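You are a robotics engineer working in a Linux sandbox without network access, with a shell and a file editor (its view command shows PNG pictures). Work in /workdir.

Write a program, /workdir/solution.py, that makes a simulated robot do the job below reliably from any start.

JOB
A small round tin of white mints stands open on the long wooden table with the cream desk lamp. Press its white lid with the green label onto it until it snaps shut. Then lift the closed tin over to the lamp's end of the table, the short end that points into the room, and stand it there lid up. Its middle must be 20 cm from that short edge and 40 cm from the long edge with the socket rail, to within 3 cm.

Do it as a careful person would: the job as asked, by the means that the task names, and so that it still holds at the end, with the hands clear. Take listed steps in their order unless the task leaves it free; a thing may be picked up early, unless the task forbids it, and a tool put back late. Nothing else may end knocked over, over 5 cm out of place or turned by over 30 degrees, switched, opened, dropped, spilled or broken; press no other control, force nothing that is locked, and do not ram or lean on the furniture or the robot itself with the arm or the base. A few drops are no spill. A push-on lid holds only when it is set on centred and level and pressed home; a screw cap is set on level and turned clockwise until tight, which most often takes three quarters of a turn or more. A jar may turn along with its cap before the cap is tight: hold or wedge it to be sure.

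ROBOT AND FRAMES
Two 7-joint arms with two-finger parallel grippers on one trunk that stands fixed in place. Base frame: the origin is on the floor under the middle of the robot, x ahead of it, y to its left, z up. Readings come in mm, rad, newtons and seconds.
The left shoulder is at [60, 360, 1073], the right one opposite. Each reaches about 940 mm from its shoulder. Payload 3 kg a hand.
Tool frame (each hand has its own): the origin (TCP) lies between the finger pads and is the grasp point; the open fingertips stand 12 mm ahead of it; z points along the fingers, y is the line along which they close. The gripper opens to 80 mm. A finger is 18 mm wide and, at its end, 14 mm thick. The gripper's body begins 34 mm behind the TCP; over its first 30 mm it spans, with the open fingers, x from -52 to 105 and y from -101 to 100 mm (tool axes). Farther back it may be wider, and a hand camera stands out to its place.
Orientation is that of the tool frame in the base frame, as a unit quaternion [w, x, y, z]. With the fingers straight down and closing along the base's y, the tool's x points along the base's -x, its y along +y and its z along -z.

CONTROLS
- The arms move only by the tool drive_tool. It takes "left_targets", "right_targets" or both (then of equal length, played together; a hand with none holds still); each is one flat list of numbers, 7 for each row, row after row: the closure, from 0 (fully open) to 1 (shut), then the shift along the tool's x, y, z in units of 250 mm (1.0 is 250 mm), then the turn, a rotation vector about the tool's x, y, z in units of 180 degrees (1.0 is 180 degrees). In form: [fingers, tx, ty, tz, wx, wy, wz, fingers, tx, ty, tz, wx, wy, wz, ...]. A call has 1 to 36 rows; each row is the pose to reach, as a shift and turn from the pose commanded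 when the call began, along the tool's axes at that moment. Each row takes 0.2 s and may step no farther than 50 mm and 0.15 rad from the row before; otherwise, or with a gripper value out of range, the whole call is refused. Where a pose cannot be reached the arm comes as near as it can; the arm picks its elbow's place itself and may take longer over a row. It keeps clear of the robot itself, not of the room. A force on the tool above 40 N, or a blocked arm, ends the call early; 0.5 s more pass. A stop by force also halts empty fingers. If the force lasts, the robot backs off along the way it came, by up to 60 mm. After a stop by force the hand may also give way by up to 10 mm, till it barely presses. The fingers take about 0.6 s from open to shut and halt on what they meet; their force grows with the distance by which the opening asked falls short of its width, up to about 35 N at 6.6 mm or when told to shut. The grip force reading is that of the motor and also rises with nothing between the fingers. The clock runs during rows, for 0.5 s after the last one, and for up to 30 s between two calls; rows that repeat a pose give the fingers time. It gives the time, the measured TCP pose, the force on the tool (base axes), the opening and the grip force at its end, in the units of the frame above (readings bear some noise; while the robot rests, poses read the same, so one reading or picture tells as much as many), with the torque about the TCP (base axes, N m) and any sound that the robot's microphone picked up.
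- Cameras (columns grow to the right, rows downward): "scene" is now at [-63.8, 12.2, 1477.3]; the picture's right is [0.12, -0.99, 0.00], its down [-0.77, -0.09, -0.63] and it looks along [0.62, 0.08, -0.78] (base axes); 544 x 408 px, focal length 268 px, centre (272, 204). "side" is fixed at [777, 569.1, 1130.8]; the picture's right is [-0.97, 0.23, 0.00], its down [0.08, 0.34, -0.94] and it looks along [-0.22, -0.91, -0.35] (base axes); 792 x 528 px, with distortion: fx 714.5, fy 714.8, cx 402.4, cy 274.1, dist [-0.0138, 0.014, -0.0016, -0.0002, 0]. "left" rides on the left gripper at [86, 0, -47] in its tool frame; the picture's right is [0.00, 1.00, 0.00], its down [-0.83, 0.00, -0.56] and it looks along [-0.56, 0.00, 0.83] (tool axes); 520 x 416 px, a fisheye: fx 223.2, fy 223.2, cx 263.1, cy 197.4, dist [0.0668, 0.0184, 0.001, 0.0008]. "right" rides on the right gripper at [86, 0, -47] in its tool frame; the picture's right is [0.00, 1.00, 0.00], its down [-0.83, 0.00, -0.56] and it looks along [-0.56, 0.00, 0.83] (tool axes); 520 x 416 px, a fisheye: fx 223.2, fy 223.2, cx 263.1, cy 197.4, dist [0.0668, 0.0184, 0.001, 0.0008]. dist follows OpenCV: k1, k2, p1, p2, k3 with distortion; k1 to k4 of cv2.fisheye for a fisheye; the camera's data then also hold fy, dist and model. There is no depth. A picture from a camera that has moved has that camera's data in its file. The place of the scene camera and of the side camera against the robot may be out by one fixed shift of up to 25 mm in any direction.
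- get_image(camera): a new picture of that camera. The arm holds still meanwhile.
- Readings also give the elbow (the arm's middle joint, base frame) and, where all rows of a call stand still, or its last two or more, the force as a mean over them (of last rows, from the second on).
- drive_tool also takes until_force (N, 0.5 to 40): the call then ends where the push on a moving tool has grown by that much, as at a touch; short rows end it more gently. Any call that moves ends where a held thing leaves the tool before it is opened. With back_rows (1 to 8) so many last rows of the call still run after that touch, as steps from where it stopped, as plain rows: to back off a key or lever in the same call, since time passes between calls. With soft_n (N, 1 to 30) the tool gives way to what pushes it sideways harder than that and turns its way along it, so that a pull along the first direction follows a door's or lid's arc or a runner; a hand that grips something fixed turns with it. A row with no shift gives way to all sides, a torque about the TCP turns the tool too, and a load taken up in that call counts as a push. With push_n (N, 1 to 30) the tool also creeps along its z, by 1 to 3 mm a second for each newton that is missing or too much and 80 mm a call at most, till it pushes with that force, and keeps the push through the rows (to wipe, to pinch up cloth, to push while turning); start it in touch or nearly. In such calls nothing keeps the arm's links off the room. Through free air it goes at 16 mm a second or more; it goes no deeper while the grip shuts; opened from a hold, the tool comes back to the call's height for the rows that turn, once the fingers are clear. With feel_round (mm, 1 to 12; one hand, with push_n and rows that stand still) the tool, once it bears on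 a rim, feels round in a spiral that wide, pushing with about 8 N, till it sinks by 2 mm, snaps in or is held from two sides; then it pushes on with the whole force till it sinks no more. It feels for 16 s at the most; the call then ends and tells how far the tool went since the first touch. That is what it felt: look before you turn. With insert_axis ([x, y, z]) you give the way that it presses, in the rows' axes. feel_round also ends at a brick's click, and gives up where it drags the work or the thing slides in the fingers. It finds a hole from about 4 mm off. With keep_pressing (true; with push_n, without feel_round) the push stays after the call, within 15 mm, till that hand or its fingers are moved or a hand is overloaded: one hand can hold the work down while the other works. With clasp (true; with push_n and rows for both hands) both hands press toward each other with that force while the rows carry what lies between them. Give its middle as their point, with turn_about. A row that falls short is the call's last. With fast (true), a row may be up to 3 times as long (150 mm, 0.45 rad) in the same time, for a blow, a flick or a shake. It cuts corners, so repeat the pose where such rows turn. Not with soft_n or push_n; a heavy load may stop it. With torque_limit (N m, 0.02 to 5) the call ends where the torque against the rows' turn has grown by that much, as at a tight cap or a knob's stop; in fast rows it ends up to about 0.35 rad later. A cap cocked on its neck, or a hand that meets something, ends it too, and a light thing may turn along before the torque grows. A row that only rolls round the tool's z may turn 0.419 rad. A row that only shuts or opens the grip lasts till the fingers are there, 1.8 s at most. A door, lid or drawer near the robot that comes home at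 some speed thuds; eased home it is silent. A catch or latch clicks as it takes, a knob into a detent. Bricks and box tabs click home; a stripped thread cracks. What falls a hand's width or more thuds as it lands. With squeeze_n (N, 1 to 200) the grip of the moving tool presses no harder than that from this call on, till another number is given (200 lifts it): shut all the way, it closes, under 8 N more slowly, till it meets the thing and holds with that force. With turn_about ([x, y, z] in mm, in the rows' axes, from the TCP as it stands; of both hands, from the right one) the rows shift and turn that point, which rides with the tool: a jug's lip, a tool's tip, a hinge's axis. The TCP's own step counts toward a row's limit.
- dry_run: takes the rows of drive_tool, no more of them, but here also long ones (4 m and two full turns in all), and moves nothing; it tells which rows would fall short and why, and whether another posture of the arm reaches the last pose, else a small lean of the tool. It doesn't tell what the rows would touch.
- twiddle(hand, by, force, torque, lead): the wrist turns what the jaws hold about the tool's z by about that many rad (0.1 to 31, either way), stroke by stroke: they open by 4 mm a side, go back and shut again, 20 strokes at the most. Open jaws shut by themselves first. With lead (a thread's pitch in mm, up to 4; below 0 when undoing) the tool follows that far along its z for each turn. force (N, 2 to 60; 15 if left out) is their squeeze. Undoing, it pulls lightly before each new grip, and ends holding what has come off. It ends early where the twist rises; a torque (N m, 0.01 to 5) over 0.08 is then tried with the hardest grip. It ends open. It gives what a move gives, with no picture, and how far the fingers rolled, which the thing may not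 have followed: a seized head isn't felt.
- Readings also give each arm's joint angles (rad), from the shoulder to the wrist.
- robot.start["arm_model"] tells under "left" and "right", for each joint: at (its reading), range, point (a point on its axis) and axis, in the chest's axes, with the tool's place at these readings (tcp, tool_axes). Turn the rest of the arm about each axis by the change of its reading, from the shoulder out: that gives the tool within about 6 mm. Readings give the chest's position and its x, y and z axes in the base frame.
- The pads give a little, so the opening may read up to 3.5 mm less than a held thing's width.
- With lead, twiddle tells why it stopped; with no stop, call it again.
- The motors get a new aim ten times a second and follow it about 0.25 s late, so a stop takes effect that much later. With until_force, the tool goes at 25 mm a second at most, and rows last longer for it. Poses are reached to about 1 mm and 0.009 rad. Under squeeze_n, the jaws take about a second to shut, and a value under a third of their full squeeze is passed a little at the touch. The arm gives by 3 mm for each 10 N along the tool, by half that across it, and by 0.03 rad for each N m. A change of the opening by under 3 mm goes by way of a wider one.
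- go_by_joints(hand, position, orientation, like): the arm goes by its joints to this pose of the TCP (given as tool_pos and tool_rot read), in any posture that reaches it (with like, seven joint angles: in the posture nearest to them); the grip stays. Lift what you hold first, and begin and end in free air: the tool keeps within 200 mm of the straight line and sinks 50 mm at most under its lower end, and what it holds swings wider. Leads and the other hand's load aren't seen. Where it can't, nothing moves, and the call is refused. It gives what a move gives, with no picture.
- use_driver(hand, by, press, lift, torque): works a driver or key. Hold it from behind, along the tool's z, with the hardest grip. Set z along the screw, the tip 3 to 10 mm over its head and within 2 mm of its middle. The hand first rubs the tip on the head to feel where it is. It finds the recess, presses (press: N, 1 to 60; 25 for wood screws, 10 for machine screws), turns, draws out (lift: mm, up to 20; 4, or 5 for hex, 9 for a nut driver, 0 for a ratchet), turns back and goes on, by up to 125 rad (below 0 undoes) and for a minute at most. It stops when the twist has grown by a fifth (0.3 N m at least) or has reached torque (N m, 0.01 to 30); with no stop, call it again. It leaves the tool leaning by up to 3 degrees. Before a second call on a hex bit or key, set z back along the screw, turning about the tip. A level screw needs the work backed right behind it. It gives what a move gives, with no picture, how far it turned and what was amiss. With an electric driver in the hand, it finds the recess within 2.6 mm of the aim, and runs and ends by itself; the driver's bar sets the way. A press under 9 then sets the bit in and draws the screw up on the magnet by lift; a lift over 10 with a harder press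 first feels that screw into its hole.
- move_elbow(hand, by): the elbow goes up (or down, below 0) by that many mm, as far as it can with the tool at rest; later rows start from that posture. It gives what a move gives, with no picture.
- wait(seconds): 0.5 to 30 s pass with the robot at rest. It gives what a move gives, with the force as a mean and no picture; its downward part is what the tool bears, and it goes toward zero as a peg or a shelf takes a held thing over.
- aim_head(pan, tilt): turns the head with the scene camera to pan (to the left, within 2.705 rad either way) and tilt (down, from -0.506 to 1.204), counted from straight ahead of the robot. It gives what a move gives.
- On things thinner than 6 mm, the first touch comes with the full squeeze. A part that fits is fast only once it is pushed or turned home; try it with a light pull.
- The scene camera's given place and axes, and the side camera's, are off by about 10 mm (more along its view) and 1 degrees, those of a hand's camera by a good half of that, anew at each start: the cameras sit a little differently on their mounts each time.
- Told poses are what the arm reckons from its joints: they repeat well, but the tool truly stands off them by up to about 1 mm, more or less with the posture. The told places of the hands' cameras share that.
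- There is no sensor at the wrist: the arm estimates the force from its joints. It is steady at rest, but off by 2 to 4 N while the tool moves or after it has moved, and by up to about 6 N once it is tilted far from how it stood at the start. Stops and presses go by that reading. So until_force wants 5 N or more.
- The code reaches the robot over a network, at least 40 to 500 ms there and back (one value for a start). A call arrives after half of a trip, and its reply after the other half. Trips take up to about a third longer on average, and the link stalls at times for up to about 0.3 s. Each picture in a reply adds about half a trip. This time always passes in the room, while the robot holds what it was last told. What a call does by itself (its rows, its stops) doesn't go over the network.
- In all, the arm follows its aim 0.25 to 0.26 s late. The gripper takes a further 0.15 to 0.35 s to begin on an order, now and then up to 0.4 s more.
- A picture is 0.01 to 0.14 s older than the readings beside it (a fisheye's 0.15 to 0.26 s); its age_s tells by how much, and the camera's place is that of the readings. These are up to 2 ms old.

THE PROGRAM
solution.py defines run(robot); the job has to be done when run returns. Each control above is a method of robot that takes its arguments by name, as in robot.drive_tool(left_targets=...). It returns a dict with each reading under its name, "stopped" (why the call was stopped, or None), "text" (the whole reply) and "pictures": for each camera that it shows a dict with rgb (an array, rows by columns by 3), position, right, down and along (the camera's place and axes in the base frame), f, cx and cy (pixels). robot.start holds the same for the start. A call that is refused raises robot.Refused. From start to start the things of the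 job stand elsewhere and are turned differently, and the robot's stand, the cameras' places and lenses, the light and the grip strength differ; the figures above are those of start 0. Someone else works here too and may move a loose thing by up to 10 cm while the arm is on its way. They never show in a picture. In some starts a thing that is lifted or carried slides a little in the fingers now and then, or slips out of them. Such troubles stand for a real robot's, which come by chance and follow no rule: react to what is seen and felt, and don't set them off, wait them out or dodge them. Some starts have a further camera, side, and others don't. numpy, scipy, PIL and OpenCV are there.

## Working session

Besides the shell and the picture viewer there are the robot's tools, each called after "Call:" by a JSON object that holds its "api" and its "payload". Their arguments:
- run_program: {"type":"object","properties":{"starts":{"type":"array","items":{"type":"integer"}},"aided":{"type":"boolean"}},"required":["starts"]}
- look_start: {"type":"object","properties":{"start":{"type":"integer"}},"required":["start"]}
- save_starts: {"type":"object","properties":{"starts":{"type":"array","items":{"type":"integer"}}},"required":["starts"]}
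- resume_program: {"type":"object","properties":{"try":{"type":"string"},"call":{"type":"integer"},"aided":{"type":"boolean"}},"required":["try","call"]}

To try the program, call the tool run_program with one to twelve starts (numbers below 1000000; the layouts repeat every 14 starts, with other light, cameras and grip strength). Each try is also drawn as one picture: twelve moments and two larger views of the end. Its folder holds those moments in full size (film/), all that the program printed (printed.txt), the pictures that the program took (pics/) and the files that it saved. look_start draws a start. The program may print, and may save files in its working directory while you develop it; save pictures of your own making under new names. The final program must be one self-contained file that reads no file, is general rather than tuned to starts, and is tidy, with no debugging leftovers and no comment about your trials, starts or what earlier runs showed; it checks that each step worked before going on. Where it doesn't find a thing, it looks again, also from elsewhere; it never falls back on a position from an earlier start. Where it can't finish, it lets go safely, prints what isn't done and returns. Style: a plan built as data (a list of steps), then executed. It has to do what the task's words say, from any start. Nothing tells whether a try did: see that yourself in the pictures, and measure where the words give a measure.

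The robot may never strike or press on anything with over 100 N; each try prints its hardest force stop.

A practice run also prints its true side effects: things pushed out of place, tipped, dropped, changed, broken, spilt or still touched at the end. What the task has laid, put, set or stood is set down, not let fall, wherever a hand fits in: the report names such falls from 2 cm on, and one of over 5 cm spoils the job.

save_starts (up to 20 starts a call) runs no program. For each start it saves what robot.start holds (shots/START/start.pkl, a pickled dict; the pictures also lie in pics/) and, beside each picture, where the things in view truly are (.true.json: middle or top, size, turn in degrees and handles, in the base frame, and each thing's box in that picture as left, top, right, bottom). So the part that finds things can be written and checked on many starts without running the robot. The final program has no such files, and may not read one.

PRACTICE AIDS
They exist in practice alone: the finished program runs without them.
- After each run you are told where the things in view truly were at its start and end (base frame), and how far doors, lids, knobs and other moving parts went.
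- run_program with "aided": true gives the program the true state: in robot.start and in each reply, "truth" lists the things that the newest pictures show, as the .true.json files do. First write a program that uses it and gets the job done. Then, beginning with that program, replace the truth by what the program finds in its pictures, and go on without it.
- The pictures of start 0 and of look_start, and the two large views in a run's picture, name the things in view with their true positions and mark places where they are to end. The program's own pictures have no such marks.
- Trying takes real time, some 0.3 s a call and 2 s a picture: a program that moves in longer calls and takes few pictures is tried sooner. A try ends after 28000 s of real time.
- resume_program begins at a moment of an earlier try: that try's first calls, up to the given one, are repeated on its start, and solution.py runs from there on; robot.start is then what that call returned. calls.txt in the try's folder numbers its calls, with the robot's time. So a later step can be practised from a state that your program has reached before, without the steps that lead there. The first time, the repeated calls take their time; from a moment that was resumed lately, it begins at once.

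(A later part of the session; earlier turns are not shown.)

Call:
{"api": "run_program", "payload": {"starts": [42,43,44,45,46,47,48,49,50,52,53,55], "aided": true}}

```text
start 42: the program ran to its end; ended at 230 s after 147 calls; force stops 0; side effects: none; picture: runs/011_start42/film.png
truly, at the start (base frame, mm): mint tin middle [672.0, -257.0, 760.0], turned 67.0 degrees; work wing top [1153.0, -233.0, 750.0], turned -135.0 degrees; mint middle [666.0, -273.0, 757.0], turned 67.0 degrees; mint middle [656.0, -251.0, 757.0], turned 67.0 degrees; mint middle [688.0, -263.0, 757.0], turned 67.0 degrees; mint middle [678.0, -242.0, 757.0], turned 67.0 degrees; mint tin lid middle [849.0, -283.0, 753.0], turned -135.0 degrees
truly, at the end (base frame, mm): mint tin middle [798.0, 125.0, 760.0], turned 88.0 degrees; work wing top [1153.0, -233.0, 750.0], turned -135.0 degrees
truly, parts that move: lamp switch turns from -12 (shut) to 12 (open) degrees: -12 at the start, -12 to -12 on the way, -12 at the end; disc player play key slides from 0 (shut) to 2 (open) mm: -0 at the start, -0 to -0 on the way, -0 at the end; disc player next key slides from 0 (shut) to 2 (open) mm: -0 at the start, -0 to -0 on the way, -0 at the end; disc player stop key slides from 0 (shut) to 2 (open) mm: -0 at the start, -0 to -0 on the way, -0 at the end; disc player lid turns from 0 (shut) to 100 (open) degrees: -0 at the start, -0 to -0 on the way, -0 at the end
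layout 0 fault ('drop_near_tin', (40, 0), 0)
find the table
calibrate the left camera
measure where the tin is to stand
  the tin is to stand at [798. 125.]
calibrate the right camera
find the tin and its lid
press the lid onto the tin till it snaps
  setback: the thing slipped out of the fingers
press the lid onto the tin till it snaps
stand the closed tin at the lamp's end
take the hands clear
done: the closed tin stands 0 mm from its place
true goal [799. 121.]
time 229.8 pics 36

start 43: the program ran to its end; ended at 314 s after 202 calls; force stops 0; side effects: none; picture: runs/011_start43/film.png
truly, at the start (base frame, mm): mint tin middle [516.0, -1.0, 760.0], turned -31.0 degrees; work wing top [1117.0, -198.0, 750.0], turned -135.0 degrees; mint middle [525.0, 13.0, 757.0], turned -31.0 degrees; mint middle [531.0, -10.0, 757.0], turned -31.0 degrees; mint middle [501.0, 7.0, 757.0], turned -31.0 degrees; mint middle [509.0, -17.0, 757.0], turned -31.0 degrees; mint tin lid middle [813.0, -247.0, 753.0], turned -135.0 degrees; desk lamp middle [905.0, 297.0, 946.0], turned -45.0 degrees; session card middle [898.0, 120.0, 751.0], turned -43.0 degrees; lamp switch middle [908.0, 300.0, 774.0], turned to -12.0 degrees (shut -12.0, open 12.0)
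truly, at the end (base frame, mm): mint tin middle [761.0, 158.0, 760.0], turned -9.0 degrees; work wing top [1117.0, -198.0, 750.0], turned -135.0 degrees; mint tin lid middle [761.0, 158.0, 769.0], turned 6.0 degrees; mint middle [763.0, 175.0, 757.0], turned -9.0 degrees
truly, parts that move: lamp switch turns from -12 (shut) to 12 (open) degrees: -12 at the start, -12 to -12 on the way, -12 at the end; disc player play key slides from 0 (shut) to 2 (open) mm: -0 at the start, -0 to -0 on the way, -0 at the end; disc player next key slides from 0 (shut) to 2 (open) mm: -0 at the start, -0 to -0 on the way, -0 at the end; disc player stop key slides from 0 (shut) to 2 (open) mm: -0 at the start, -0 to -0 on the way, -0 at the end; disc player lid turns from 0 (shut) to 100 (open) degrees: -0 at the start, -0 to -0 on the way, -0 at the end
layout 1 fault ('drop_near_tin', (-45, 0), 0)
find the table
calibrate the left camera
measure where the tin is to stand
  the tin is to stand at [761. 158.]
calibrate the right camera
find the tin and its lid
press the lid onto the tin till it snaps
  setback: the thing slipped out of the fingers
press the lid onto the tin till it snaps
  setback: the lid does not line up with the tin
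press the lid onto the tin till it snaps
  setback: the thing slipped out of the fingers
press the lid onto the tin till it snaps
stand the closed tin at the lamp's end
take the hands clear
done: the closed tin stands 1 mm from its place
true goal [763. 156.]
time 314.0 pics 49

start 44: the program ran to its end; ended at 253 s after 168 calls; force stops 0; side effects: none; picture: runs/011_start44/film.png
truly, at the start (base frame, mm): mint tin middle [576.0, 37.0, 760.0], turned 21.0 degrees; work wing top [1082.0, -233.0, 750.0], turned -135.0 degrees; mint middle [569.0, 53.0, 757.0], turned 21.0 degrees; mint middle [591.0, 43.0, 757.0], turned 21.0 degrees; mint middle [560.0, 30.0, 757.0], turned 21.0 degrees; mint tin lid middle [778.0, -283.0, 753.0], turned -135.0 degrees; mint middle [583.0, 22.0, 757.0], turned 21.0 degrees; desk lamp middle [870.0, 262.0, 946.0], turned -45.0 degrees; lamp switch middle [873.0, 265.0, 774.0], turned to -12.0 degrees (shut -12.0, open 12.0)
truly, at the end (base frame, mm): mint tin middle [726.0, 124.0, 760.0], turned -7.0 degrees; work wing top [1082.0, -233.0, 750.0], turned -135.0 degrees; mint middle [709.0, 126.0, 757.0], turned -7.0 degrees; mint middle [728.0, 142.0, 757.0], turned -7.0 degrees; mint tin lid middle [726.0, 124.0, 769.0], turned 0.0 degrees; desk lamp middle [870.0, 262.0, 946.0], turned -45.0 degrees
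truly, parts that move: lamp switch turns from -12 (shut) to 12 (open) degrees: -12 at the start, -12 to -12 on the way, -12 at the end; disc player play key slides from 0 (shut) to 2 (open) mm: -0 at the start, -0 to -0 on the way, -0 at the end; disc player next key slides from 0 (shut) to 2 (open) mm: -0 at the start, -0 to -0 on the way, -0 at the end; disc player stop key slides from 0 (shut) to 2 (open) mm: -0 at the start, -0 to -0 on the way, -0 at the end; disc player lid turns from 0 (shut) to 100 (open) degrees: -0 at the start, -0 to -0 on the way, -0 at the end
layout 2 fault ('drop_near_tin', (0, 48), 0)
find the table
calibrate the left camera
measure where the tin is to stand
  the tin is to stand at [726. 123.]
calibrate the right camera
find the tin and its lid
press the lid onto the tin till it snaps
  setback: the thing slipped out of the fingers
press the lid onto the tin till it snaps
  setback: the tin is not where it was
press the lid onto the tin till it snaps
stand the closed tin at the lamp's end
take the hands clear
done: the closed tin stands 1 mm from its place
true goal [728. 121.]
time 253.4 pics 40

start 45: the program ran to its end; ended at 205 s after 129 calls; force stops 0; side effects: none; picture: runs/011_start45/film.png
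truly, at the start (base frame, mm): mint tin middle [670.0, -83.0, 760.0], turned -59.0 degrees; work wing top [1153.0, -162.0, 750.0], turned -135.0 degrees; mint middle [657.0, -93.0, 757.0], turned -59.0 degrees; mint middle [679.0, -98.0, 757.0], turned -59.0 degrees; desk lamp middle [941.0, 333.0, 946.0], turned -45.0 degrees; mint middle [661.0, -69.0, 757.0], turned -59.0 degrees; mint middle [685.0, -74.0, 757.0], turned -59.0 degrees; session card middle [933.0, 156.0, 751.0], turned -43.0 degrees; lamp switch middle [944.0, 336.0, 774.0], turned to -12.0 degrees (shut -12.0, open 12.0); mint tin lid middle [849.0, -212.0, 753.0], turned -135.0 degrees
truly, at the end (base frame, mm): mint tin middle [798.0, 195.0, 760.0], turned -75.0 degrees; work wing top [1153.0, -162.0, 750.0], turned -135.0 degrees; mint middle [781.0, 188.0, 757.0], turned -75.0 degrees; mint tin lid middle [798.0, 195.0, 769.0], turned -136.0 degrees
truly, parts that move: lamp switch turns from -12 (shut) to 12 (open) degrees: -12 at the start, -12 to -12 on the way, -12 at the end; disc player play key slides from 0 (shut) to 2 (open) mm: -0 at the start, -0 to -0 on the way, -0 at the end; disc player next key slides from 0 (shut) to 2 (open) mm: -0 at the start, -0 to -0 on the way, -0 at the end; disc player stop key slides from 0 (shut) to 2 (open) mm: -0 at the start, -0 to -0 on the way, -0 at the end; disc player lid turns from 0 (shut) to 100 (open) degrees: -0 at the start, -0 to -0 on the way, -0 at the end
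layout 3 fault ('drop_near_tin', (28, 10), 0)
find the table
calibrate the left camera
measure where the tin is to stand
  the tin is to stand at [798. 196.]
calibrate the right camera
find the tin and its lid
press the lid onto the tin till it snaps
  setback: the thing slipped out of the fingers
press the lid onto the tin till it snaps
stand the closed tin at the lamp's end
take the hands clear
done: the closed tin stands 0 mm from its place
true goal [799. 192.]
time 204.6 pics 32

start 46: the program ran to its end; ended at 219 s after 127 calls; force stops 0; side effects: none; picture: runs/011_start46/film.png
truly, at the start (base frame, mm): mint tin middle [568.0, 6.0, 760.0], turned -39.0 degrees; work wing top [1082.0, -162.0, 750.0], turned -135.0 degrees; mint middle [558.0, -8.0, 757.0], turned -39.0 degrees; mint middle [581.0, -4.0, 757.0], turned -39.0 degrees; mint middle [554.0, 16.0, 757.0], turned -39.0 degrees; mint middle [578.0, 20.0, 757.0], turned -39.0 degrees; mint tin lid middle [778.0, -212.0, 753.0], turned -135.0 degrees
truly, at the end (base frame, mm): mint tin middle [727.0, 194.0, 760.0], turned 32.0 degrees; work wing top [1082.0, -162.0, 750.0], turned -135.0 degrees; mint middle [717.0, 208.0, 757.0], turned 32.0 degrees; mint tin lid middle [727.0, 194.0, 769.0], turned -9.0 degrees; mint middle [713.0, 183.0, 757.0], turned 32.0 degrees; mint middle [741.0, 202.0, 757.0], turned 32.0 degrees; mint middle [737.0, 180.0, 757.0], turned 32.0 degrees; desk lamp middle [870.0, 333.0, 946.0], turned -45.0 degrees
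truly, parts that move: lamp switch turns from -12 (shut) to 12 (open) degrees: -12 at the start, -12 to -12 on the way, -12 at the end; disc player play key slides from 0 (shut) to 2 (open) mm: -0 at the start, -0 to -0 on the way, -0 at the end; disc player next key slides from 0 (shut) to 2 (open) mm: -0 at the start, -0 to -0 on the way, -0 at the end; disc player stop key slides from 0 (shut) to 2 (open) mm: -0 at the start, -0 to -0 on the way, -0 at the end; disc player lid turns from 0 (shut) to 100 (open) degrees: -0 at the start, -0 to -0 on the way, -0 at the end
layout 4 fault ('drop_near_tin', (0, 0), -9)
find the table
calibrate the left camera
measure where the tin is to stand
  the tin is to stand at [727. 194.]
calibrate the right camera
find the tin and its lid
press the lid onto the tin till it snaps
  setback: the thing slipped out of the fingers
press the lid onto the tin till it snaps
stand the closed tin at the lamp's end
take the hands clear
done: the closed tin stands 1 mm from its place
true goal [728. 192.]
time 219.3 pics 32

start 47: the program ran to its end; ended at 173 s after 106 calls; force stops 0; side effects: none; picture: runs/011_start47/film.png
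truly, at the start (base frame, mm): mint tin middle [575.0, 29.0, 760.0], turned 160.0 degrees; work wing top [1153.0, -162.0, 750.0], turned -135.0 degrees; mint middle [579.0, 46.0, 757.0], turned 160.0 degrees; mint middle [559.0, 35.0, 757.0], turned 160.0 degrees; mint middle [591.0, 24.0, 757.0], turned 160.0 degrees; mint middle [569.0, 13.0, 757.0], turned 160.0 degrees; mint tin lid middle [849.0, -212.0, 753.0], turned -135.0 degrees
truly, at the end (base frame, mm): mint tin middle [797.0, 195.0, 760.0], turned 129.0 degrees; work wing top [1153.0, -162.0, 750.0], turned -135.0 degrees; mint middle [786.0, 209.0, 757.0], turned 129.0 degrees; mint tin lid middle [797.0, 195.0, 769.0], turned -139.0 degrees; mint middle [784.0, 184.0, 757.0], turned 129.0 degrees
truly, parts that move: lamp switch turns from -12 (shut) to 12 (open) degrees: -12 at the start, -12 to -12 on the way, -12 at the end; disc player play key slides from 0 (shut) to 2 (open) mm: -0 at the start, -0 to -0 on the way, -0 at the end; disc player next key slides from 0 (shut) to 2 (open) mm: -0 at the start, -0 to -0 on the way, -0 at the end; disc player stop key slides from 0 (shut) to 2 (open) mm: -0 at the start, -0 to -0 on the way, -0 at the end
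layout 5 fault ('tin_moved', (0, -100))
find the table
calibrate the left camera
measure where the tin is to stand
  the tin is to stand at [797. 194.]
calibrate the right camera
find the tin and its lid
press the lid onto the tin till it snaps
stand the closed tin at the lamp's end
take the hands clear
done: the closed tin stands 1 mm from its place
true goal [799. 192.]
time 173.0 pics 28

start 48: the program ran to its end; ended at 217 s after 147 calls; force stops 0; side effects: none; picture: runs/011_start48/film.png
truly, at the start (base frame, mm): mint tin middle [553.0, -138.0, 760.0], turned -37.0 degrees; work wing top [1117.0, -198.0, 750.0], turned -135.0 degrees; mint middle [544.0, -153.0, 757.0], turned -37.0 degrees; mint middle [567.0, -149.0, 757.0], turned -37.0 degrees; mint middle [539.0, -129.0, 757.0], turned -37.0 degrees; mint middle [563.0, -125.0, 757.0], turned -37.0 degrees; mint tin lid middle [813.0, -247.0, 753.0], turned -135.0 degrees; desk lamp middle [905.0, 297.0, 946.0], turned -45.0 degrees
truly, at the end (base frame, mm): mint tin middle [764.0, 160.0, 760.0], turned -8.0 degrees; work wing top [1117.0, -198.0, 750.0], turned -135.0 degrees; mint middle [747.0, 162.0, 757.0], turned -8.0 degrees; mint middle [766.0, 177.0, 757.0], turned -8.0 degrees; mint tin lid middle [764.0, 160.0, 769.0], turned -141.0 degrees
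truly, parts that move: lamp switch turns from -12 (shut) to 12 (open) degrees: -12 at the start, -12 to -12 on the way, -12 at the end; disc player play key slides from 0 (shut) to 2 (open) mm: -0 at the start, -0 to -0 on the way, -0 at the end; disc player next key slides from 0 (shut) to 2 (open) mm: -0 at the start, -0 to -0 on the way, -0 at the end; disc player stop key slides from 0 (shut) to 2 (open) mm: -0 at the start, -0 to -0 on the way, -0 at the end; disc player lid turns from 0 (shut) to 100 (open) degrees: -0 at the start, -0 to -0 on the way, -0 at the end
layout 6 fault ('tin_moved', (60, 80))
find the table
calibrate the left camera
measure where the tin is to stand
  the tin is to stand at [763. 159.]
calibrate the right camera
find the tin and its lid
press the lid onto the tin till it snaps
  setback: the tin is not where it was
  setback: the tin stands in the way
press the lid onto the tin till it snaps
stand the closed tin at the lamp's end
take the hands clear
done: the closed tin stands 1 mm from its place
true goal [763. 156.]
time 216.8 pics 38

start 49: the program ran to its end; ended at 187 s after 117 calls; force stops 0; side effects: none; picture: runs/011_start49/film.png
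truly, at the start (base frame, mm): mint tin middle [585.0, -43.0, 760.0], turned -58.0 degrees; work wing top [1117.0, -198.0, 750.0], turned -135.0 degrees; mint middle [575.0, -29.0, 757.0], turned -58.0 degrees; mint middle [599.0, -34.0, 757.0], turned -58.0 degrees; mint middle [571.0, -53.0, 757.0], turned -58.0 degrees; mint middle [594.0, -57.0, 757.0], turned -58.0 degrees; desk lamp middle [905.0, 297.0, 946.0], turned -45.0 degrees; session card middle [898.0, 120.0, 751.0], turned -43.0 degrees; mint tin lid middle [813.0, -247.0, 753.0], turned -135.0 degrees; lamp switch middle [908.0, 300.0, 774.0], turned to -12.0 degrees (shut -12.0, open 12.0)
truly, at the end (base frame, mm): mint tin middle [762.0, 157.0, 760.0], turned -86.0 degrees; work wing top [1117.0, -198.0, 750.0], turned -135.0 degrees; mint middle [745.0, 156.0, 757.0], turned -86.0 degrees; mint tin lid middle [762.0, 157.0, 769.0], turned -151.0 degrees
truly, parts that move: lamp switch turns from -12 (shut) to 12 (open) degrees: -12 at the start, -12 to -12 on the way, -12 at the end; disc player play key slides from 0 (shut) to 2 (open) mm: -0 at the start, -0 to -0 on the way, -0 at the end; disc player next key slides from 0 (shut) to 2 (open) mm: -0 at the start, -0 to -0 on the way, -0 at the end; disc player stop key slides from 0 (shut) to 2 (open) mm: -0 at the start, -0 to -0 on the way, -0 at the end; disc player lid turns from 0 (shut) to 100 (open) degrees: -0 at the start, -0 to -0 on the way, -0 at the end
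layout 7 fault ('deaf',)
find the table
calibrate the left camera
measure where the tin is to stand
  the tin is to stand at [762. 157.]
calibrate the right camera
find the tin and its lid
press the lid onto the tin till it snaps
stand the closed tin at the lamp's end
take the hands clear
done: the closed tin stands 1 mm from its place
true goal [763. 156.]
time 187.1 pics 29

start 50: the program ran to its end; ended at 228 s after 166 calls; force stops 0; side effects: none; picture: runs/011_start50/film.png
truly, at the start (base frame, mm): mint tin middle [595.0, -49.0, 760.0], turned 67.0 degrees; work wing top [1117.0, -198.0, 750.0], turned -135.0 degrees; mint middle [589.0, -65.0, 757.0], turned 67.0 degrees; mint middle [579.0, -43.0, 757.0], turned 67.0 degrees; mint middle [611.0, -54.0, 757.0], turned 67.0 degrees; mint middle [601.0, -33.0, 757.0], turned 67.0 degrees; mint tin lid middle [813.0, -247.0, 753.0], turned -135.0 degrees
truly, at the end (base frame, mm): mint tin middle [762.0, 158.0, 760.0], turned 97.0 degrees; work wing top [1117.0, -198.0, 750.0], turned -135.0 degrees; mint middle [759.0, 174.0, 757.0], turned 97.0 degrees; mint middle [746.0, 156.0, 757.0], turned 97.0 degrees; mint tin lid middle [762.0, 158.0, 769.0], turned -31.0 degrees
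truly, parts that move: lamp switch turns from -12 (shut) to 12 (open) degrees: -12 at the start, -12 to -12 on the way, -12 at the end; disc player play key slides from 0 (shut) to 2 (open) mm: -0 at the start, -0 to -0 on the way, -0 at the end; disc player next key slides from 0 (shut) to 2 (open) mm: -0 at the start, -0 to -0 on the way, -0 at the end; disc player stop key slides from 0 (shut) to 2 (open) mm: -0 at the start, -0 to -0 on the way, -0 at the end; disc player lid turns from 0 (shut) to 100 (open) degrees: -0 at the start, -0 to -0 on the way, -0 at the end
layout 8 fault ('drop_near_tin', (0, -58), 0)
find the table
calibrate the left camera
measure where the tin is to stand
  the tin is to stand at [762. 160.]
calibrate the right camera
find the tin and its lid
press the lid onto the tin till it snaps
  setback: the thing slipped out of the fingers
press the lid onto the tin till it snaps
  setback: the thing slipped out of the fingers
press the lid onto the tin till it snaps
stand the closed tin at the lamp's end
take the hands clear
done: the closed tin stands 1 mm from its place
true goal [763. 156.]
time 227.7 pics 41

start 52: the program ran to its end; ended at 218 s after 157 calls; force stops 0; side effects: none; picture: runs/011_start52/film.png
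truly, at the start (base frame, mm): mint tin middle [745.0, -49.0, 760.0], turned 156.0 degrees; work wing top [1082.0, -162.0, 750.0], turned -135.0 degrees; mint tin lid middle [778.0, -212.0, 753.0], turned -135.0 degrees; mint middle [738.0, -64.0, 757.0], turned 156.0 degrees; mint middle [729.0, -42.0, 757.0], turned 156.0 degrees; mint middle [760.0, -55.0, 757.0], turned 156.0 degrees; mint middle [750.0, -33.0, 757.0], turned 156.0 degrees; desk lamp middle [870.0, 333.0, 946.0], turned -45.0 degrees; session card middle [863.0, 156.0, 751.0], turned -43.0 degrees; lamp switch middle [873.0, 336.0, 774.0], turned to -12.0 degrees (shut -12.0, open 12.0)
truly, at the end (base frame, mm): mint tin middle [729.0, 196.0, 760.0], turned 173.0 degrees; work wing top [1082.0, -162.0, 750.0], turned -135.0 degrees; mint middle [711.0, 197.0, 757.0], turned 173.0 degrees; mint tin lid middle [729.0, 196.0, 769.0], turned -154.0 degrees; mint middle [729.0, 212.0, 757.0], turned 173.0 degrees; mint middle [727.0, 178.0, 757.0], turned 173.0 degrees; mint middle [745.0, 194.0, 757.0], turned 173.0 degrees; desk lamp middle [870.0, 333.0, 946.0], turned -45.0 degrees
truly, parts that move: lamp switch turns from -12 (shut) to 12 (open) degrees: -12 at the start, -12 to -12 on the way, -12 at the end; disc player play key slides from 0 (shut) to 2 (open) mm: -0 at the start, -0 to -0 on the way, -0 at the end; disc player next key slides from 0 (shut) to 2 (open) mm: -0 at the start, -0 to -0 on the way, -0 at the end; disc player stop key slides from 0 (shut) to 2 (open) mm: -0 at the start, -0 to -0 on the way, -0 at the end; disc player lid turns from 0 (shut) to 100 (open) degrees: -0 at the start, -0 to -0 on the way, -0 at the end
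layout 10 fault ('drop_near_tin', (33, -20), 0)
find the table
calibrate the left camera
measure where the tin is to stand
  the tin is to stand at [728. 196.]
calibrate the right camera
find the tin and its lid
press the lid onto the tin till it snaps
  setback: the thing slipped out of the fingers
press the lid onto the tin till it snaps
  setback: the lid is not to be seen in the fingers
press the lid onto the tin till it snaps
stand the closed tin at the lamp's end
take the hands clear
done: the closed tin stands 0 mm from its place
true goal [728. 192.]
time 217.8 pics 38

start 53: the program ran to its end; ended at 249 s after 163 calls; force stops 0; side effects: none; picture: runs/011_start53/film.png
truly, at the start (base frame, mm): mint tin middle [661.0, -43.0, 760.0], turned 42.0 degrees; work wing top [1117.0, -269.0, 750.0], turned -135.0 degrees; mint tin lid middle [813.0, -318.0, 753.0], turned -135.0 degrees; mint middle [649.0, -55.0, 757.0], turned 42.0 degrees; mint middle [674.0, -55.0, 757.0], turned 42.0 degrees; mint middle [649.0, -31.0, 757.0], turned 42.0 degrees; mint middle [674.0, -32.0, 757.0], turned 42.0 degrees; desk lamp middle [905.0, 226.0, 946.0], turned -45.0 degrees; lamp switch middle [908.0, 230.0, 774.0], turned to -12.0 degrees (shut -12.0, open 12.0); session card middle [898.0, 49.0, 751.0], turned -43.0 degrees; disc tray middle [969.0, -141.0, 755.0], turned -36.0 degrees; music disc middle [969.0, -141.0, 757.0], turned -36.0 degrees
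truly, at the end (base frame, mm): mint tin middle [761.0, 89.0, 760.0], turned 84.0 degrees; work wing top [1117.0, -269.0, 750.0], turned -135.0 degrees
truly, parts that move: lamp switch turns from -12 (shut) to 12 (open) degrees: -12 at the start, -12 to -12 on the way, -12 at the end; disc player play key slides from 0 (shut) to 2 (open) mm: -0 at the start, -0 to -0 on the way, -0 at the end; disc player next key slides from 0 (shut) to 2 (open) mm: -0 at the start, -0 to -0 on the way, -0 at the end; disc player stop key slides from 0 (shut) to 2 (open) mm: -0 at the start, -0 to -0 on the way, -0 at the end; disc player lid turns from 0 (shut) to 100 (open) degrees: -0 at the start, -0 to -0 on the way, -0 at the end
layout 11 fault ('drop_near_tin', (-20, -25), 0)
find the table
calibrate the left camera
measure where the tin is to stand
  the tin is to stand at [761.  87.]
calibrate the right camera
find the tin and its lid
press the lid onto the tin till it snaps
  setback: the thing slipped out of the fingers
press the lid onto the tin till it snaps
  setback: the tin is not where it was
press the lid onto the tin till it snaps
stand the closed tin at the lamp's end
take the hands clear
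done: the closed tin stands 1 mm from its place
true goal [763.  85.]
time 249.0 pics 39

start 55: the program ran to its end; ended at 186 s after 127 calls; force stops 0; side effects: none; picture: runs/011_start55/film.png
truly, at the start (base frame, mm): mint tin middle [655.0, 40.0, 760.0], turned 120.0 degrees; work wing top [1117.0, -198.0, 750.0], turned -135.0 degrees; mint middle [647.0, 55.0, 757.0], turned 119.0 degrees; mint middle [669.0, 50.0, 757.0], turned 119.0 degrees; mint middle [641.0, 32.0, 757.0], turned 119.0 degrees; mint middle [665.0, 26.0, 757.0], turned 119.0 degrees; desk lamp middle [905.0, 297.0, 946.0], turned -45.0 degrees; session card middle [898.0, 120.0, 751.0], turned -43.0 degrees; lamp switch middle [908.0, 300.0, 774.0], turned to -12.0 degrees (shut -12.0, open 12.0); mint tin lid middle [813.0, -247.0, 753.0], turned -135.0 degrees
truly, at the end (base frame, mm): mint tin middle [761.0, 158.0, 760.0], turned 151.0 degrees; work wing top [1117.0, -198.0, 750.0], turned -135.0 degrees; mint middle [747.0, 165.0, 757.0], turned 152.0 degrees; mint tin lid middle [761.0, 158.0, 769.0], turned -78.0 degrees; mint middle [769.0, 173.0, 757.0], turned 152.0 degrees; mint middle [754.0, 142.0, 757.0], turned 152.0 degrees
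truly, parts that move: lamp switch turns from -12 (shut) to 12 (open) degrees: -12 at the start, -12 to -12 on the way, -12 at the end; disc player play key slides from 0 (shut) to 2 (open) mm: -0 at the start, -0 to -0 on the way, -0 at the end; disc player next key slides from 0 (shut) to 2 (open) mm: -0 at the start, -0 to -0 on the way, -0 at the end; disc player stop key slides from 0 (shut) to 2 (open) mm: -0 at the start, -0 to -0 on the way, -0 at the end; disc player lid turns from 0 (shut) to 100 (open) degrees: -0 at the start, -0 to -0 on the way, -0 at the end
layout 13 fault ('drop_near_tin', (5, 3), -5)
find the table
calibrate the left camera
measure where the tin is to stand
  the tin is to stand at [762. 159.]
calibrate the right camera
find the tin and its lid
press the lid onto the tin till it snaps
  setback: the thing slipped out of the fingers
press the lid onto the tin till it snaps
stand the closed tin at the lamp's end
take the hands clear
done: the closed tin stands 1 mm from its place
true goal [763. 156.]
time 186.1 pics 31
```

```bash
cd /workdir/runs; for s in 43 44 53 52; do echo == $s; awk '/FAULT/{f=1} /stand the closed/{f=0} f' 011_start$s/debug.txt | cut -c1-175 | sed 's/until_force/uf/; s/np.float64//g; s/stopped in row.*force on.*/TOUCH/; s/ F \[[^]]*\]//; s/\[750.0, 769.0\]//; s/{} //' | grep -v "^ *[0-9.]* [rl] [0-9]* g 0.0 \[" | head -44; done
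```

```text
== 43
 112.7 !!!! FAULT ('drop_near_tin', (-45, 0), 0)
 118.1 r 4 g 1.0 [471.4, -1.0, 823.0] o 0.0  
 118.1 ##   setback: the thing slipped out of the fingers
 122.9    pic 17 (0.2s) lid ([469.0, 0.7, 769.0], 18.3) ([471.0, 0.0, 765.0], [749.0, 782.0], 18) | tin [515.4, -0.5, 750.7] ([516.0, -1.0, 760.0], , 0)
 122.9 ## press the lid onto the tin till it snaps
 128.3    pic 18 (0.1s) lid ([469.4, 0.9, 769.0], 18.5) ([471.0, 0.0, 765.0], [749.0, 782.0], 18) | tin [515.9, -0.2, 750.7] ([516.0, -1.0, 760.0], , 0)
 131.6    pic 19 (0.1s) lid ([469.2, 0.8, 769.0], 18.3) ([471.0, 0.0, 765.0], [749.0, 782.0], 18) | tin [515.7, -0.2, 750.7] ([516.0, -1.0, 760.0], , 0)
 136.2 r 10 g 0.0 {'uf': 6.0} [469.8, 1.0, 773.3] o 80.0  
 138.2 r 4 g 1.0 [469.8, 0.8, 773.3] o 72.9  
 139.6 r 3 g 1.0 [469.3, 0.9, 807.4] o 72.9  
 140.9    pic 20 (0.1s) lid ([469.3, 2.1, 803.4], 19.1) ([471.0, 1.0, 800.0], [782.0, 817.0], 19) | tin None ([516.0, -1.0, 760.0], , 0)
 142.6 r 2 g 1.0 [468.7, 0.8, 799.5] o 72.9  
 144.2 r 4 g 1.0 [515.6, -2.1, 799.2] o 72.9  
 145.4    pic 21 (0.1s) lid ([515.5, -0.6, 795.7], 19.5) ([517.0, -2.0, 792.0], [774.0, 809.0], 19) | tin [516.1, -0.2, 750.7] ([516.0, -1.0, 760.0], , 0)
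 145.4 ##   .miss [ 0.6  0.4 -9.5] tilted 19.5
 147.5 r 4 g 1.0 [517.0, -1.1, 790.7] o 72.9  
 148.8    pic 22 (0.1s) lid ([516.3, -0.0, 786.7], 4.4) ([516.0, -1.0, 783.0], [776.0, 790.0], 4) | tin [515.7, -0.1, 750.7] ([516.0, -1.0, 760.0], , 0)
 148.8 ##   .miss [-0.5 -0.  -0.5] tilted 4.4
 150.4 r 2 g 1.0 [516.7, -1.3, 789.6] o 72.9  
 151.7    pic 23 (0.1s) lid ([516.0, -0.0, 785.7], 4.4) ([516.0, -1.0, 782.0], [775.0, 789.0], 4) | tin [515.5, -0.0, 750.7] ([516.0, -1.0, 760.0], , 0)
 151.7 ##   .miss [-0.5  0.   0.6] tilted 4.4
 153.4 r 2 g 1.0 [515.9, -1.0, 789.5] o 72.9  
 154.7    pic 24 (0.1s) lid ([515.1, 0.1, 785.7], 4.4) ([515.0, -1.0, 782.0], [775.0, 789.0], 4) | tin [515.6, 0.0, 750.7] ([516.0, -1.0, 760.0], , 0)
 154.7 ##   .miss [ 0.5 -0.1  0.6] tilted 4.4
 156.4 r 2 g 1.0 [515.9, -1.2, 790.6] o 72.9  
 157.7    pic 25 (0.1s) lid ([515.1, -0.1, 786.8], 4.4) ([515.0, -1.0, 783.0], [776.0, 790.0], 4) | tin [515.7, -0.2, 750.7] ([516.0, -1.0, 760.0], , 0)
 157.7 ##   .miss [ 0.6 -0.1 -0.6] tilted 4.4
 159.3 r 2 g 1.0 [516.7, -1.1, 790.6] o 72.9  
 160.7    pic 26 (0.1s) lid ([516.0, -0.2, 786.7], 4.4) ([516.0, -1.0, 783.0], [776.0, 790.0], 4) | tin [515.5, -0.2, 750.7] ([516.0, -1.0, 760.0], , 0)
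 160.7 ##   .miss [-0.5 -0.  -0.4] tilted 4.4
 162.3 r 2 g 1.0 [516.9, -1.0, 789.5] o 72.9  
 163.6    pic 27 (0.1s) lid ([515.9, -0.3, 785.6], 4.4) ([516.0, -1.0, 782.0], [775.0, 789.0], 4) | tin [515.4, -0.3, 750.7] ([516.0, -1.0, 760.0], , 0)
 163.6 ##   .miss [-0.5 -0.   0.7] tilted 4.4
 165.3 r 2 g 1.0 [515.8, -1.1, 790.7] o 72.9  
 166.6    pic 28 (0.1s) lid ([515.1, -0.3, 786.8], 4.4) ([515.0, -1.0, 783.0], [776.0, 790.0], 4) | tin [515.6, -0.3, 750.7] ([516.0, -1.0, 760.0], , 0)
 166.6 ##   .miss [ 0.6 -0.1 -0.6] tilted 4.4
 168.2 r 2 g 1.0 [516.4, -1.6, 790.0] o 72.9  
 168.2 ##   setback: the lid does not line up with the tin
 169.4 r 2 g 1.0 [516.0, -1.4, 799.7] o 72.9  
 172.0 r 9 g 1.0 [619.0, -86.9, 799.9] o 72.9  
 173.2    pic 29 (0.1s) lid ([618.3, -86.0, 795.8], 4.0) ([619.0, -87.0, 792.0], [785.0, 798.0], 4) | tin [516.1, -0.2, 750.7] ([516.0, -1.0, 760.0], , 0)
 174.9 r 2 g 1.0 [619.1, -86.9, 799.8] o 72.9  
 177.9 r 11 g 1.0 {'uf': 6.0} [618.7, -86.9, 768.6] o 72.9  
 180.5 r 19 g 1.0 {'uf': 6.0} [618.7, -87.2, 764.2] o 72.9 TOUCH
== 44
  99.5 !!!! FAULT ('drop_near_tin', (0, 48), 0)
 104.8 r 4 g 1.0 [577.1, 85.7, 822.8] o 0.0  
 104.8 ##   setback: the thing slipped out of the fingers
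 109.3    pic 17 (0.2s) lid ([578.0, 84.5, 769.4], 18.4) ([577.0, 83.0, 765.0], [745.0, 785.0], 18) | tin [576.2, 37.2, 751.1] ([576.0, 37.0, 760.0], , 0)
 109.3 ## press the lid onto the tin till it snaps
 120.7    pic 18 (0.2s) lid ([576.8, 82.5, 768.7], 18.4) ([577.0, 83.0, 765.0], [745.0, 785.0], 18) | tin [574.9, 35.3, 751.0] ([576.0, 37.0, 760.0], , 0)
 123.4    pic 19 (0.1s) lid ([576.9, 82.6, 769.0], 18.5) ([577.0, 83.0, 765.0], [745.0, 785.0], 18) | tin [575.0, 35.1, 751.0] ([576.0, 37.0, 760.0], , 0)
 127.5 l 10 g 0.0 {'uf': 6.0} [577.0, 82.2, 773.2] o 80.2  
 129.1 l 4 g 1.0 [577.0, 82.2, 773.3] o 74.1  
 130.4 l 3 g 1.0 [576.5, 82.5, 806.6] o 74.1  
 131.5    pic 20 (0.2s) lid ([576.5, 82.9, 803.2], 18.5) ([577.0, 83.0, 799.0], [779.0, 819.0], 18) | tin None ([576.0, 37.0, 760.0], , 0)
 133.0 l 2 g 1.0 [576.6, 82.3, 800.6] o 74.1  
 134.4 l 4 g 1.0 [574.2, 33.7, 800.7] o 74.1  
 135.6    pic 21 (0.1s) lid ([573.8, 33.9, 796.8], 18.5) ([574.0, 34.0, 793.0], [773.0, 813.0], 18) | tin [575.1, 35.8, 751.0] ([576.0, 37.0, 760.0], , 0)
 135.6 ##   .miss [  1.3   2.  -10.3] tilted 18.5
 137.3 l 4 g 1.0 [576.2, 34.7, 789.7] o 74.1  
 138.4    pic 22 (0.1s) lid ([575.8, 36.0, 786.7], 3.5) ([576.0, 37.0, 783.0], [776.0, 789.0], 3) | tin None ([576.0, 37.0, 760.0], , 0)
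 138.4 ##   setback: the tin is not where it was
 139.8 l 2 g 1.0 [575.5, 34.4, 800.7] o 74.1  
 142.5 l 10 g 1.0 [594.7, -112.3, 800.9] o 74.1  
 143.6    pic 23 (0.1s) lid ([593.0, -111.4, 797.5], 3.6) ([593.0, -110.0, 793.0], [787.0, 800.0], 4) | tin None ([576.0, 37.0, 760.0], , 0)
 145.0 l 2 g 1.0 [595.5, -110.6, 800.7] o 74.1  
 147.9 l 11 g 1.0 {'uf': 6.0} [595.7, -110.5, 768.5] o 74.1  
 150.4 l 19 g 1.0 {'uf': 6.0} [596.3, -110.9, 764.2] o 74.1 TOUCH
 154.4    pic 24 (0.2s) lid ([594.7, -110.7, 757.4], 0.2) ([595.0, -109.0, 753.0], [750.0, 757.0], 0) | tin [575.4, 35.4, 751.0] ([576.0, 37.0, 760.0], , 0)
 158.9    pic 25 (0.1s) lid ([594.7, -110.7, 757.2], 0.3) ([595.0, -109.0, 753.0], [750.0, 757.0], 0) | tin [575.3, 35.2, 751.0] ([576.0, 37.0, 760.0], , 0)
 158.9 ## press the lid onto the tin till it snaps
 169.1    pic 26 (0.1s) lid ([595.8, -108.4, 758.0], 0.0) ([595.0, -109.0, 753.0], [750.0, 757.0], 0) | tin [576.5, 38.0, 751.1] ([576.0, 37.0, 760.0], , 0)
 171.8    pic 27 (0.1s) lid ([595.9, -108.7, 758.1], 0.1) ([595.0, -109.0, 753.0], [750.0, 757.0], 0) | tin [576.7, 38.0, 751.1] ([576.0, 37.0, 760.0], , 0)
 175.0 r 6 g 0.0 {'uf': 6.0} [597.0, -108.6, 767.7] o 80.2  
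 178.2 r 17 g 0.0 {'uf': 6.0} [596.9, -108.9, 762.6] o 80.2 TOUCH
 180.9 r 4 g 1.0 [596.6, -108.5, 763.4] o 73.3  
 182.1 r 3 g 1.0 [596.3, -108.9, 797.1] o 73.3  
 183.3    pic 28 (0.1s) lid ([595.4, -108.5, 791.4], 0.0) ([594.0, -109.0, 787.0], [783.0, 790.0], 0) | tin [576.4, 37.8, 751.1] ([576.0, 37.0, 760.0], , 0)
 186.2 r 10 g 1.0 [576.9, 37.6, 801.2] o 73.3  
 187.4    pic 29 (0.1s) lid ([576.5, 37.4, 796.1], 0.4) ([576.0, 36.0, 792.0], [788.0, 795.0], 0) | tin [576.2, 37.6, 751.1] ([576.0, 37.0, 760.0], , 0)
 187.4 ##   .miss [-0.3  0.3 -9.5] tilted 0.4
 188.7 r 2 g 1.0 [576.0, 37.9, 791.7] o 73.3  
 189.9    pic 30 (0.1s) lid ([575.8, 37.1, 786.3], 0.4) ([575.0, 36.0, 782.0], [778.0, 786.0], 0) | tin [576.6, 37.4, 751.1] ([576.0, 37.0, 760.0], , 0)
 189.9 ##   .miss [0.7 0.4 0.3] tilted 0.4
 191.2 r 2 g 1.0 [577.2, 38.9, 791.6] o 73.3  
 192.3    pic 31 (0.1s) lid ([576.8, 38.1, 786.5], 0.4) ([576.0, 37.0, 782.0], [778.0, 786.0], 0) | tin [576.6, 37.6, 751.1] ([576.0, 37.0, 760.0], , 0)
 192.3 ##   .miss [-0.3 -0.5  0.1] tilted 0.4
 196.6 r 21 g 1.0 {'uf': 6.0} [577.4, 38.8, 780.2] o 73.3 TOUCH
== 53
 103.3 !!!! FAULT ('drop_near_tin', (-20, -25), 0)
 108.4 r 4 g 1.0 [642.7, -68.6, 822.4] o 0.0  
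 108.4 ##   setback: the thing slipped out of the fingers
 113.1    pic 17 (0.2s) lid ([635.4, -80.2, 769.1], 18.0) ([635.0, -80.0, 765.0], [746.0, 784.0], 19) | tin [661.8, -43.1, 751.1] ([661.0, -43.0, 760.0], , 0)
 113.1 ## press the lid onto the tin till it snaps
 116.1    pic 18 (0.1s) lid ([635.6, -80.3, 769.2], 18.5) ([635.0, -80.0, 765.0], [746.0, 784.0], 19) | tin [661.9, -43.0, 751.1] ([661.0, -43.0, 760.0], , 0)
 119.0    pic 19 (0.1s) lid ([635.6, -80.3, 769.3], 18.7) ([635.0, -80.0, 765.0], [746.0, 784.0], 19) | tin [662.2, -42.7, 751.1] ([661.0, -43.0, 760.0], , 0)
 123.0 r 9 g 0.0 {'uf': 6.0} [636.1, -80.0, 773.5] o 79.9  
 124.7 r 4 g 1.0 [636.1, -80.0, 773.5] o 74.2  
 126.0 r 3 g 1.0 [635.3, -80.2, 807.1] o 74.2  
 127.2    pic 20 (0.2s) lid ([635.5, -80.6, 803.3], 18.9) ([635.0, -80.0, 799.0], [780.0, 818.0], 19) | tin None ([661.0, -43.0, 760.0], , 0)
 128.7 r 2 g 1.0 [635.5, -79.9, 799.6] o 74.2  
 130.2 r 4 g 1.0 [661.9, -42.2, 798.9] o 74.2  
 131.4    pic 21 (0.1s) lid ([662.1, -43.0, 795.6], 18.8) ([662.0, -43.0, 791.0], [772.0, 811.0], 19) | tin [661.6, -42.9, 751.1] ([661.0, -43.0, 760.0], , 0)
 131.4 ##   .miss [-0.4  0.  -9. ] tilted 18.8
 133.3 r 4 g 1.0 [662.7, -41.8, 790.1] o 74.2  
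 134.5    pic 22 (0.1s) lid ([661.5, -42.7, 786.7], 3.8) ([661.0, -43.0, 782.0], [776.0, 789.0], 4) | tin None ([661.0, -43.0, 760.0], , 0)
 134.5 ##   setback: the tin is not where it was
 136.0 r 2 g 1.0 [662.1, -42.0, 798.3] o 74.2  
 140.1 r 17 g 1.0 [763.1, -87.4, 799.2] o 74.2  
 141.3    pic 23 (0.2s) lid ([762.6, -86.1, 796.0], 4.1) ([761.0, -86.0, 792.0], [785.0, 798.0], 4) | tin None ([661.0, -43.0, 760.0], , 0)
 142.8 r 2 g 1.0 [763.0, -87.3, 799.3] o 74.2  
 145.7 r 11 g 1.0 {'uf': 6.0} [763.5, -86.5, 768.8] o 74.2  
 148.5 r 19 g 1.0 {'uf': 6.0} [763.0, -86.8, 764.1] o 74.2 TOUCH
 152.7    pic 24 (0.2s) lid ([762.3, -85.3, 757.9], 0.1) ([761.0, -85.0, 753.0], [750.0, 757.0], 0) | tin [662.8, -43.4, 751.1] ([661.0, -43.0, 760.0], , 0)
 157.3    pic 25 (0.1s) lid ([762.0, -85.2, 758.1], 0.2) ([761.0, -85.0, 753.0], [750.0, 757.0], 0) | tin [662.5, -43.5, 751.1] ([661.0, -43.0, 760.0], , 0)
 157.3 ## press the lid onto the tin till it snaps
 163.3    pic 26 (0.2s) lid ([761.7, -84.8, 757.8], 0.3) ([761.0, -85.0, 753.0], [750.0, 757.0], 0) | tin [661.9, -43.0, 751.1] ([661.0, -43.0, 760.0], , 0)
 166.2    pic 27 (0.1s) lid ([762.0, -84.8, 757.7], 0.1) ([761.0, -85.0, 753.0], [750.0, 757.0], 0) | tin [662.1, -43.0, 751.1] ([661.0, -43.0, 760.0], , 0)
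 169.6 r 6 g 0.0 {'uf': 6.0} [762.0, -85.1, 766.5] o 79.9  
 173.2 r 17 g 0.0 {'uf': 6.0} [762.5, -84.8, 762.2] o 79.9 TOUCH
 176.1 r 4 g 1.0 [762.5, -84.9, 763.2] o 74.2  
 177.4 r 3 g 1.0 [762.5, -84.9, 796.7] o 74.2  
 178.6    pic 28 (0.1s) lid ([762.0, -85.1, 791.9], 0.1) ([761.0, -85.0, 787.0], [784.0, 791.0], 0) | tin [662.1, -42.9, 751.1] ([661.0, -43.0, 760.0], , 0)
 181.3 r 8 g 1.0 [663.4, -43.0, 800.9] o 74.2  
 182.5    pic 29 (0.1s) lid ([662.7, -43.4, 795.9], 0.1) ([662.0, -44.0, 791.0], [788.0, 795.0], 0) | tin [662.3, -43.2, 751.1] ([661.0, -43.0, 760.0], , 0)
 182.5 ##   .miss [-0.4  0.2 -9.3] tilted 0.1
 184.0 r 2 g 1.0 [661.9, -42.4, 791.7] o 74.2  
 185.2    pic 30 (0.1s) lid ([661.9, -42.7, 786.8], 0.1) ([661.0, -43.0, 782.0], [779.0, 786.0], 0) | tin [662.0, -43.1, 751.1] ([661.0, -43.0, 760.0], , 0)
 185.2 ##   .miss [ 0.1 -0.4 -0.2] tilted 0.1
 189.7 r 22 g 1.0 {'uf': 6.0} [663.2, -42.2, 779.7] o 74.2 TOUCH
 190.9    pic 31 (0.1s) lid ([662.7, -42.5, 774.6], 0.1) ([662.0, -43.0, 770.0], [767.0, 774.0], 0) | tin [662.3, -42.7, 751.1] ([661.0, -43.0, 760.0], , 0)
 190.9 ##   .seated [ 0.5  0.2 23.5] tilted 0.1
 194.3 r 20 g 1.0 {'uf': 20.0} [663.6, -42.5, 775.6] o 74.2 TOUCH
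== 52
  89.3 !!!! FAULT ('drop_near_tin', (33, -20), 0)
  94.2 r 4 g 1.0 [777.7, -68.3, 822.3] o 0.0  
  94.2 ##   setback: the thing slipped out of the fingers
  98.4    pic 17 (0.2s) lid ([784.1, -74.1, 768.0], 17.9) ([783.0, -73.0, 765.0], [746.0, 784.0], 18) | tin [744.7, -49.7, 749.8] ([745.0, -49.0, 760.0], , 0)
  98.4 ## press the lid onto the tin till it snaps
 100.9    pic 18 (0.1s) lid ([784.0, -74.3, 768.1], 18.2) ([783.0, -73.0, 765.0], [746.0, 784.0], 18) | tin [744.5, -49.9, 749.8] ([745.0, -49.0, 760.0], , 0)
 103.3    pic 19 (0.1s) lid ([784.0, -74.2, 767.9], 18.1) ([783.0, -73.0, 765.0], [746.0, 784.0], 18) | tin [744.7, -49.7, 749.8] ([745.0, -49.0, 760.0], , 0)
 107.0 r 10 g 0.0 {'uf': 6.0} [784.6, -73.7, 771.0] o 80.1  
 108.8 r 4 g 1.0 [784.7, -73.7, 771.2] o 73.3  
 109.9 r 3 g 1.0 [784.8, -73.9, 805.2] o 73.3  
 111.0    pic 20 (0.1s) lid ([783.4, -74.2, 802.7], 18.0) ([783.0, -73.0, 800.0], [781.0, 819.0], 18) | tin [744.3, -49.5, 749.8] ([745.0, -49.0, 760.0], , 0)
 112.1 r 2 g 1.0 [784.7, -74.0, 797.5] o 73.3  
 113.7 r 5 g 1.0 [746.1, -49.9, 797.9] o 73.3  
 114.7    pic 21 (0.6s) lid None ([744.0, -48.0, 792.0], [773.0, 811.0], 19) | tin None ([745.0, -49.0, 760.0], , 0)
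 114.7 ##   setback: the lid is not to be seen in the fingers
 119.3 r 16 g 1.0 [619.1, -84.4, 797.5] o 73.3  
 120.3    pic 22 (0.1s) lid ([617.8, -86.0, 794.7], 18.2) ([617.0, -85.0, 791.0], [772.0, 811.0], 18) | tin [745.9, -49.8, 749.8] ([745.0, -49.0, 760.0], , 0)
 122.1 r 5 g 1.0 [617.8, -84.8, 798.7] o 73.3  
 124.8 r 11 g 1.0 {'uf': 6.0} [618.1, -85.2, 767.0] o 73.3  
 127.2 r 19 g 1.0 {'uf': 6.0} [618.0, -85.1, 763.9] o 73.3 TOUCH
 131.5    pic 23 (0.1s) lid ([617.3, -86.0, 756.9], 0.2) ([618.0, -85.0, 753.0], [750.0, 757.0], 0) | tin [746.3, -49.8, 749.8] ([745.0, -49.0, 760.0], , 0)
 135.5    pic 24 (0.1s) lid ([617.5, -85.5, 757.2], 0.3) ([618.0, -85.0, 753.0], [750.0, 757.0], 0) | tin [745.7, -49.6, 749.8] ([745.0, -49.0, 760.0], , 0)
 135.5 ## press the lid onto the tin till it snaps
 140.5    pic 25 (0.1s) lid ([617.3, -85.6, 756.9], 0.2) ([618.0, -85.0, 753.0], [750.0, 757.0], 0) | tin [744.7, -49.6, 749.8] ([745.0, -49.0, 760.0], , 0)
 143.0    pic 26 (0.1s) lid ([617.3, -85.5, 756.9], 0.1) ([618.0, -85.0, 753.0], [750.0, 757.0], 0) | tin [745.5, -49.1, 749.8] ([745.0, -49.0, 760.0], , 0)
 146.1 r 7 g 0.0 {'uf': 6.0} [617.5, -85.5, 765.4] o 80.1  
 149.1 r 17 g 0.0 {'uf': 6.0} [617.7, -85.6, 761.6] o 80.1 TOUCH
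 151.8 r 4 g 1.0 [617.8, -85.6, 762.6] o 73.8  
 153.9 r 3 g 1.0 [617.6, -85.8, 796.8] o 73.8  
 155.0    pic 27 (0.1s) lid ([617.5, -85.7, 791.2], 0.2) ([618.0, -85.0, 788.0], [784.0, 791.0], 0) | tin [744.9, -49.3, 749.8] ([745.0, -49.0, 760.0], , 0)
 157.7 r 10 g 1.0 [744.4, -49.2, 800.8] o 73.8  
 158.8    pic 28 (0.1s) lid ([744.7, -49.7, 795.3], 0.5) ([745.0, -49.0, 792.0], [788.0, 796.0], 0) | tin [744.6, -49.8, 749.8] ([745.0, -49.0, 760.0], , 0)
 158.8 ##   .miss [ -0.1  -0.1 -10.1] tilted 0.5
 159.9 r 2 g 1.0 [744.2, -49.4, 790.1] o 73.8  
 161.0    pic 29 (0.1s) lid ([744.7, -49.9, 785.0], 0.6) ([745.0, -49.0, 782.0], [778.0, 785.0], 0) | tin [744.6, -49.7, 749.8] ([745.0, -49.0, 760.0], , 0)
 161.0 ##   .miss [-0.1  0.2  0.3] tilted 0.6
 164.8 r 21 g 1.0 {'uf': 6.0} [744.7, -49.2, 779.0] o 73.8 TOUCH
 165.8    pic 30 (0.1s) lid ([745.2, -49.6, 773.5], 0.5) ([745.0, -49.0, 770.0], [767.0, 774.0], 0) | tin [745.5, -49.7, 749.8] ([746.0, -49.0, 760.0], [750.0, 770.0], 0)
 165.8 ##   .seated [-0.3  0.1 23.7] tilted 0.5
 168.7 r 20 g 1.0 {'uf': 20.0} [745.3, -48.9, 777.8] o 73.8 TOUCH
 172.7    pic 31 (0.2s) lid ([745.4, -49.8, 772.2], 0.2) ([745.0, -49.0, 769.0], [766.0, 773.0], 0) | tin None ([745.0, -49.0, 760.0], , 0)
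```

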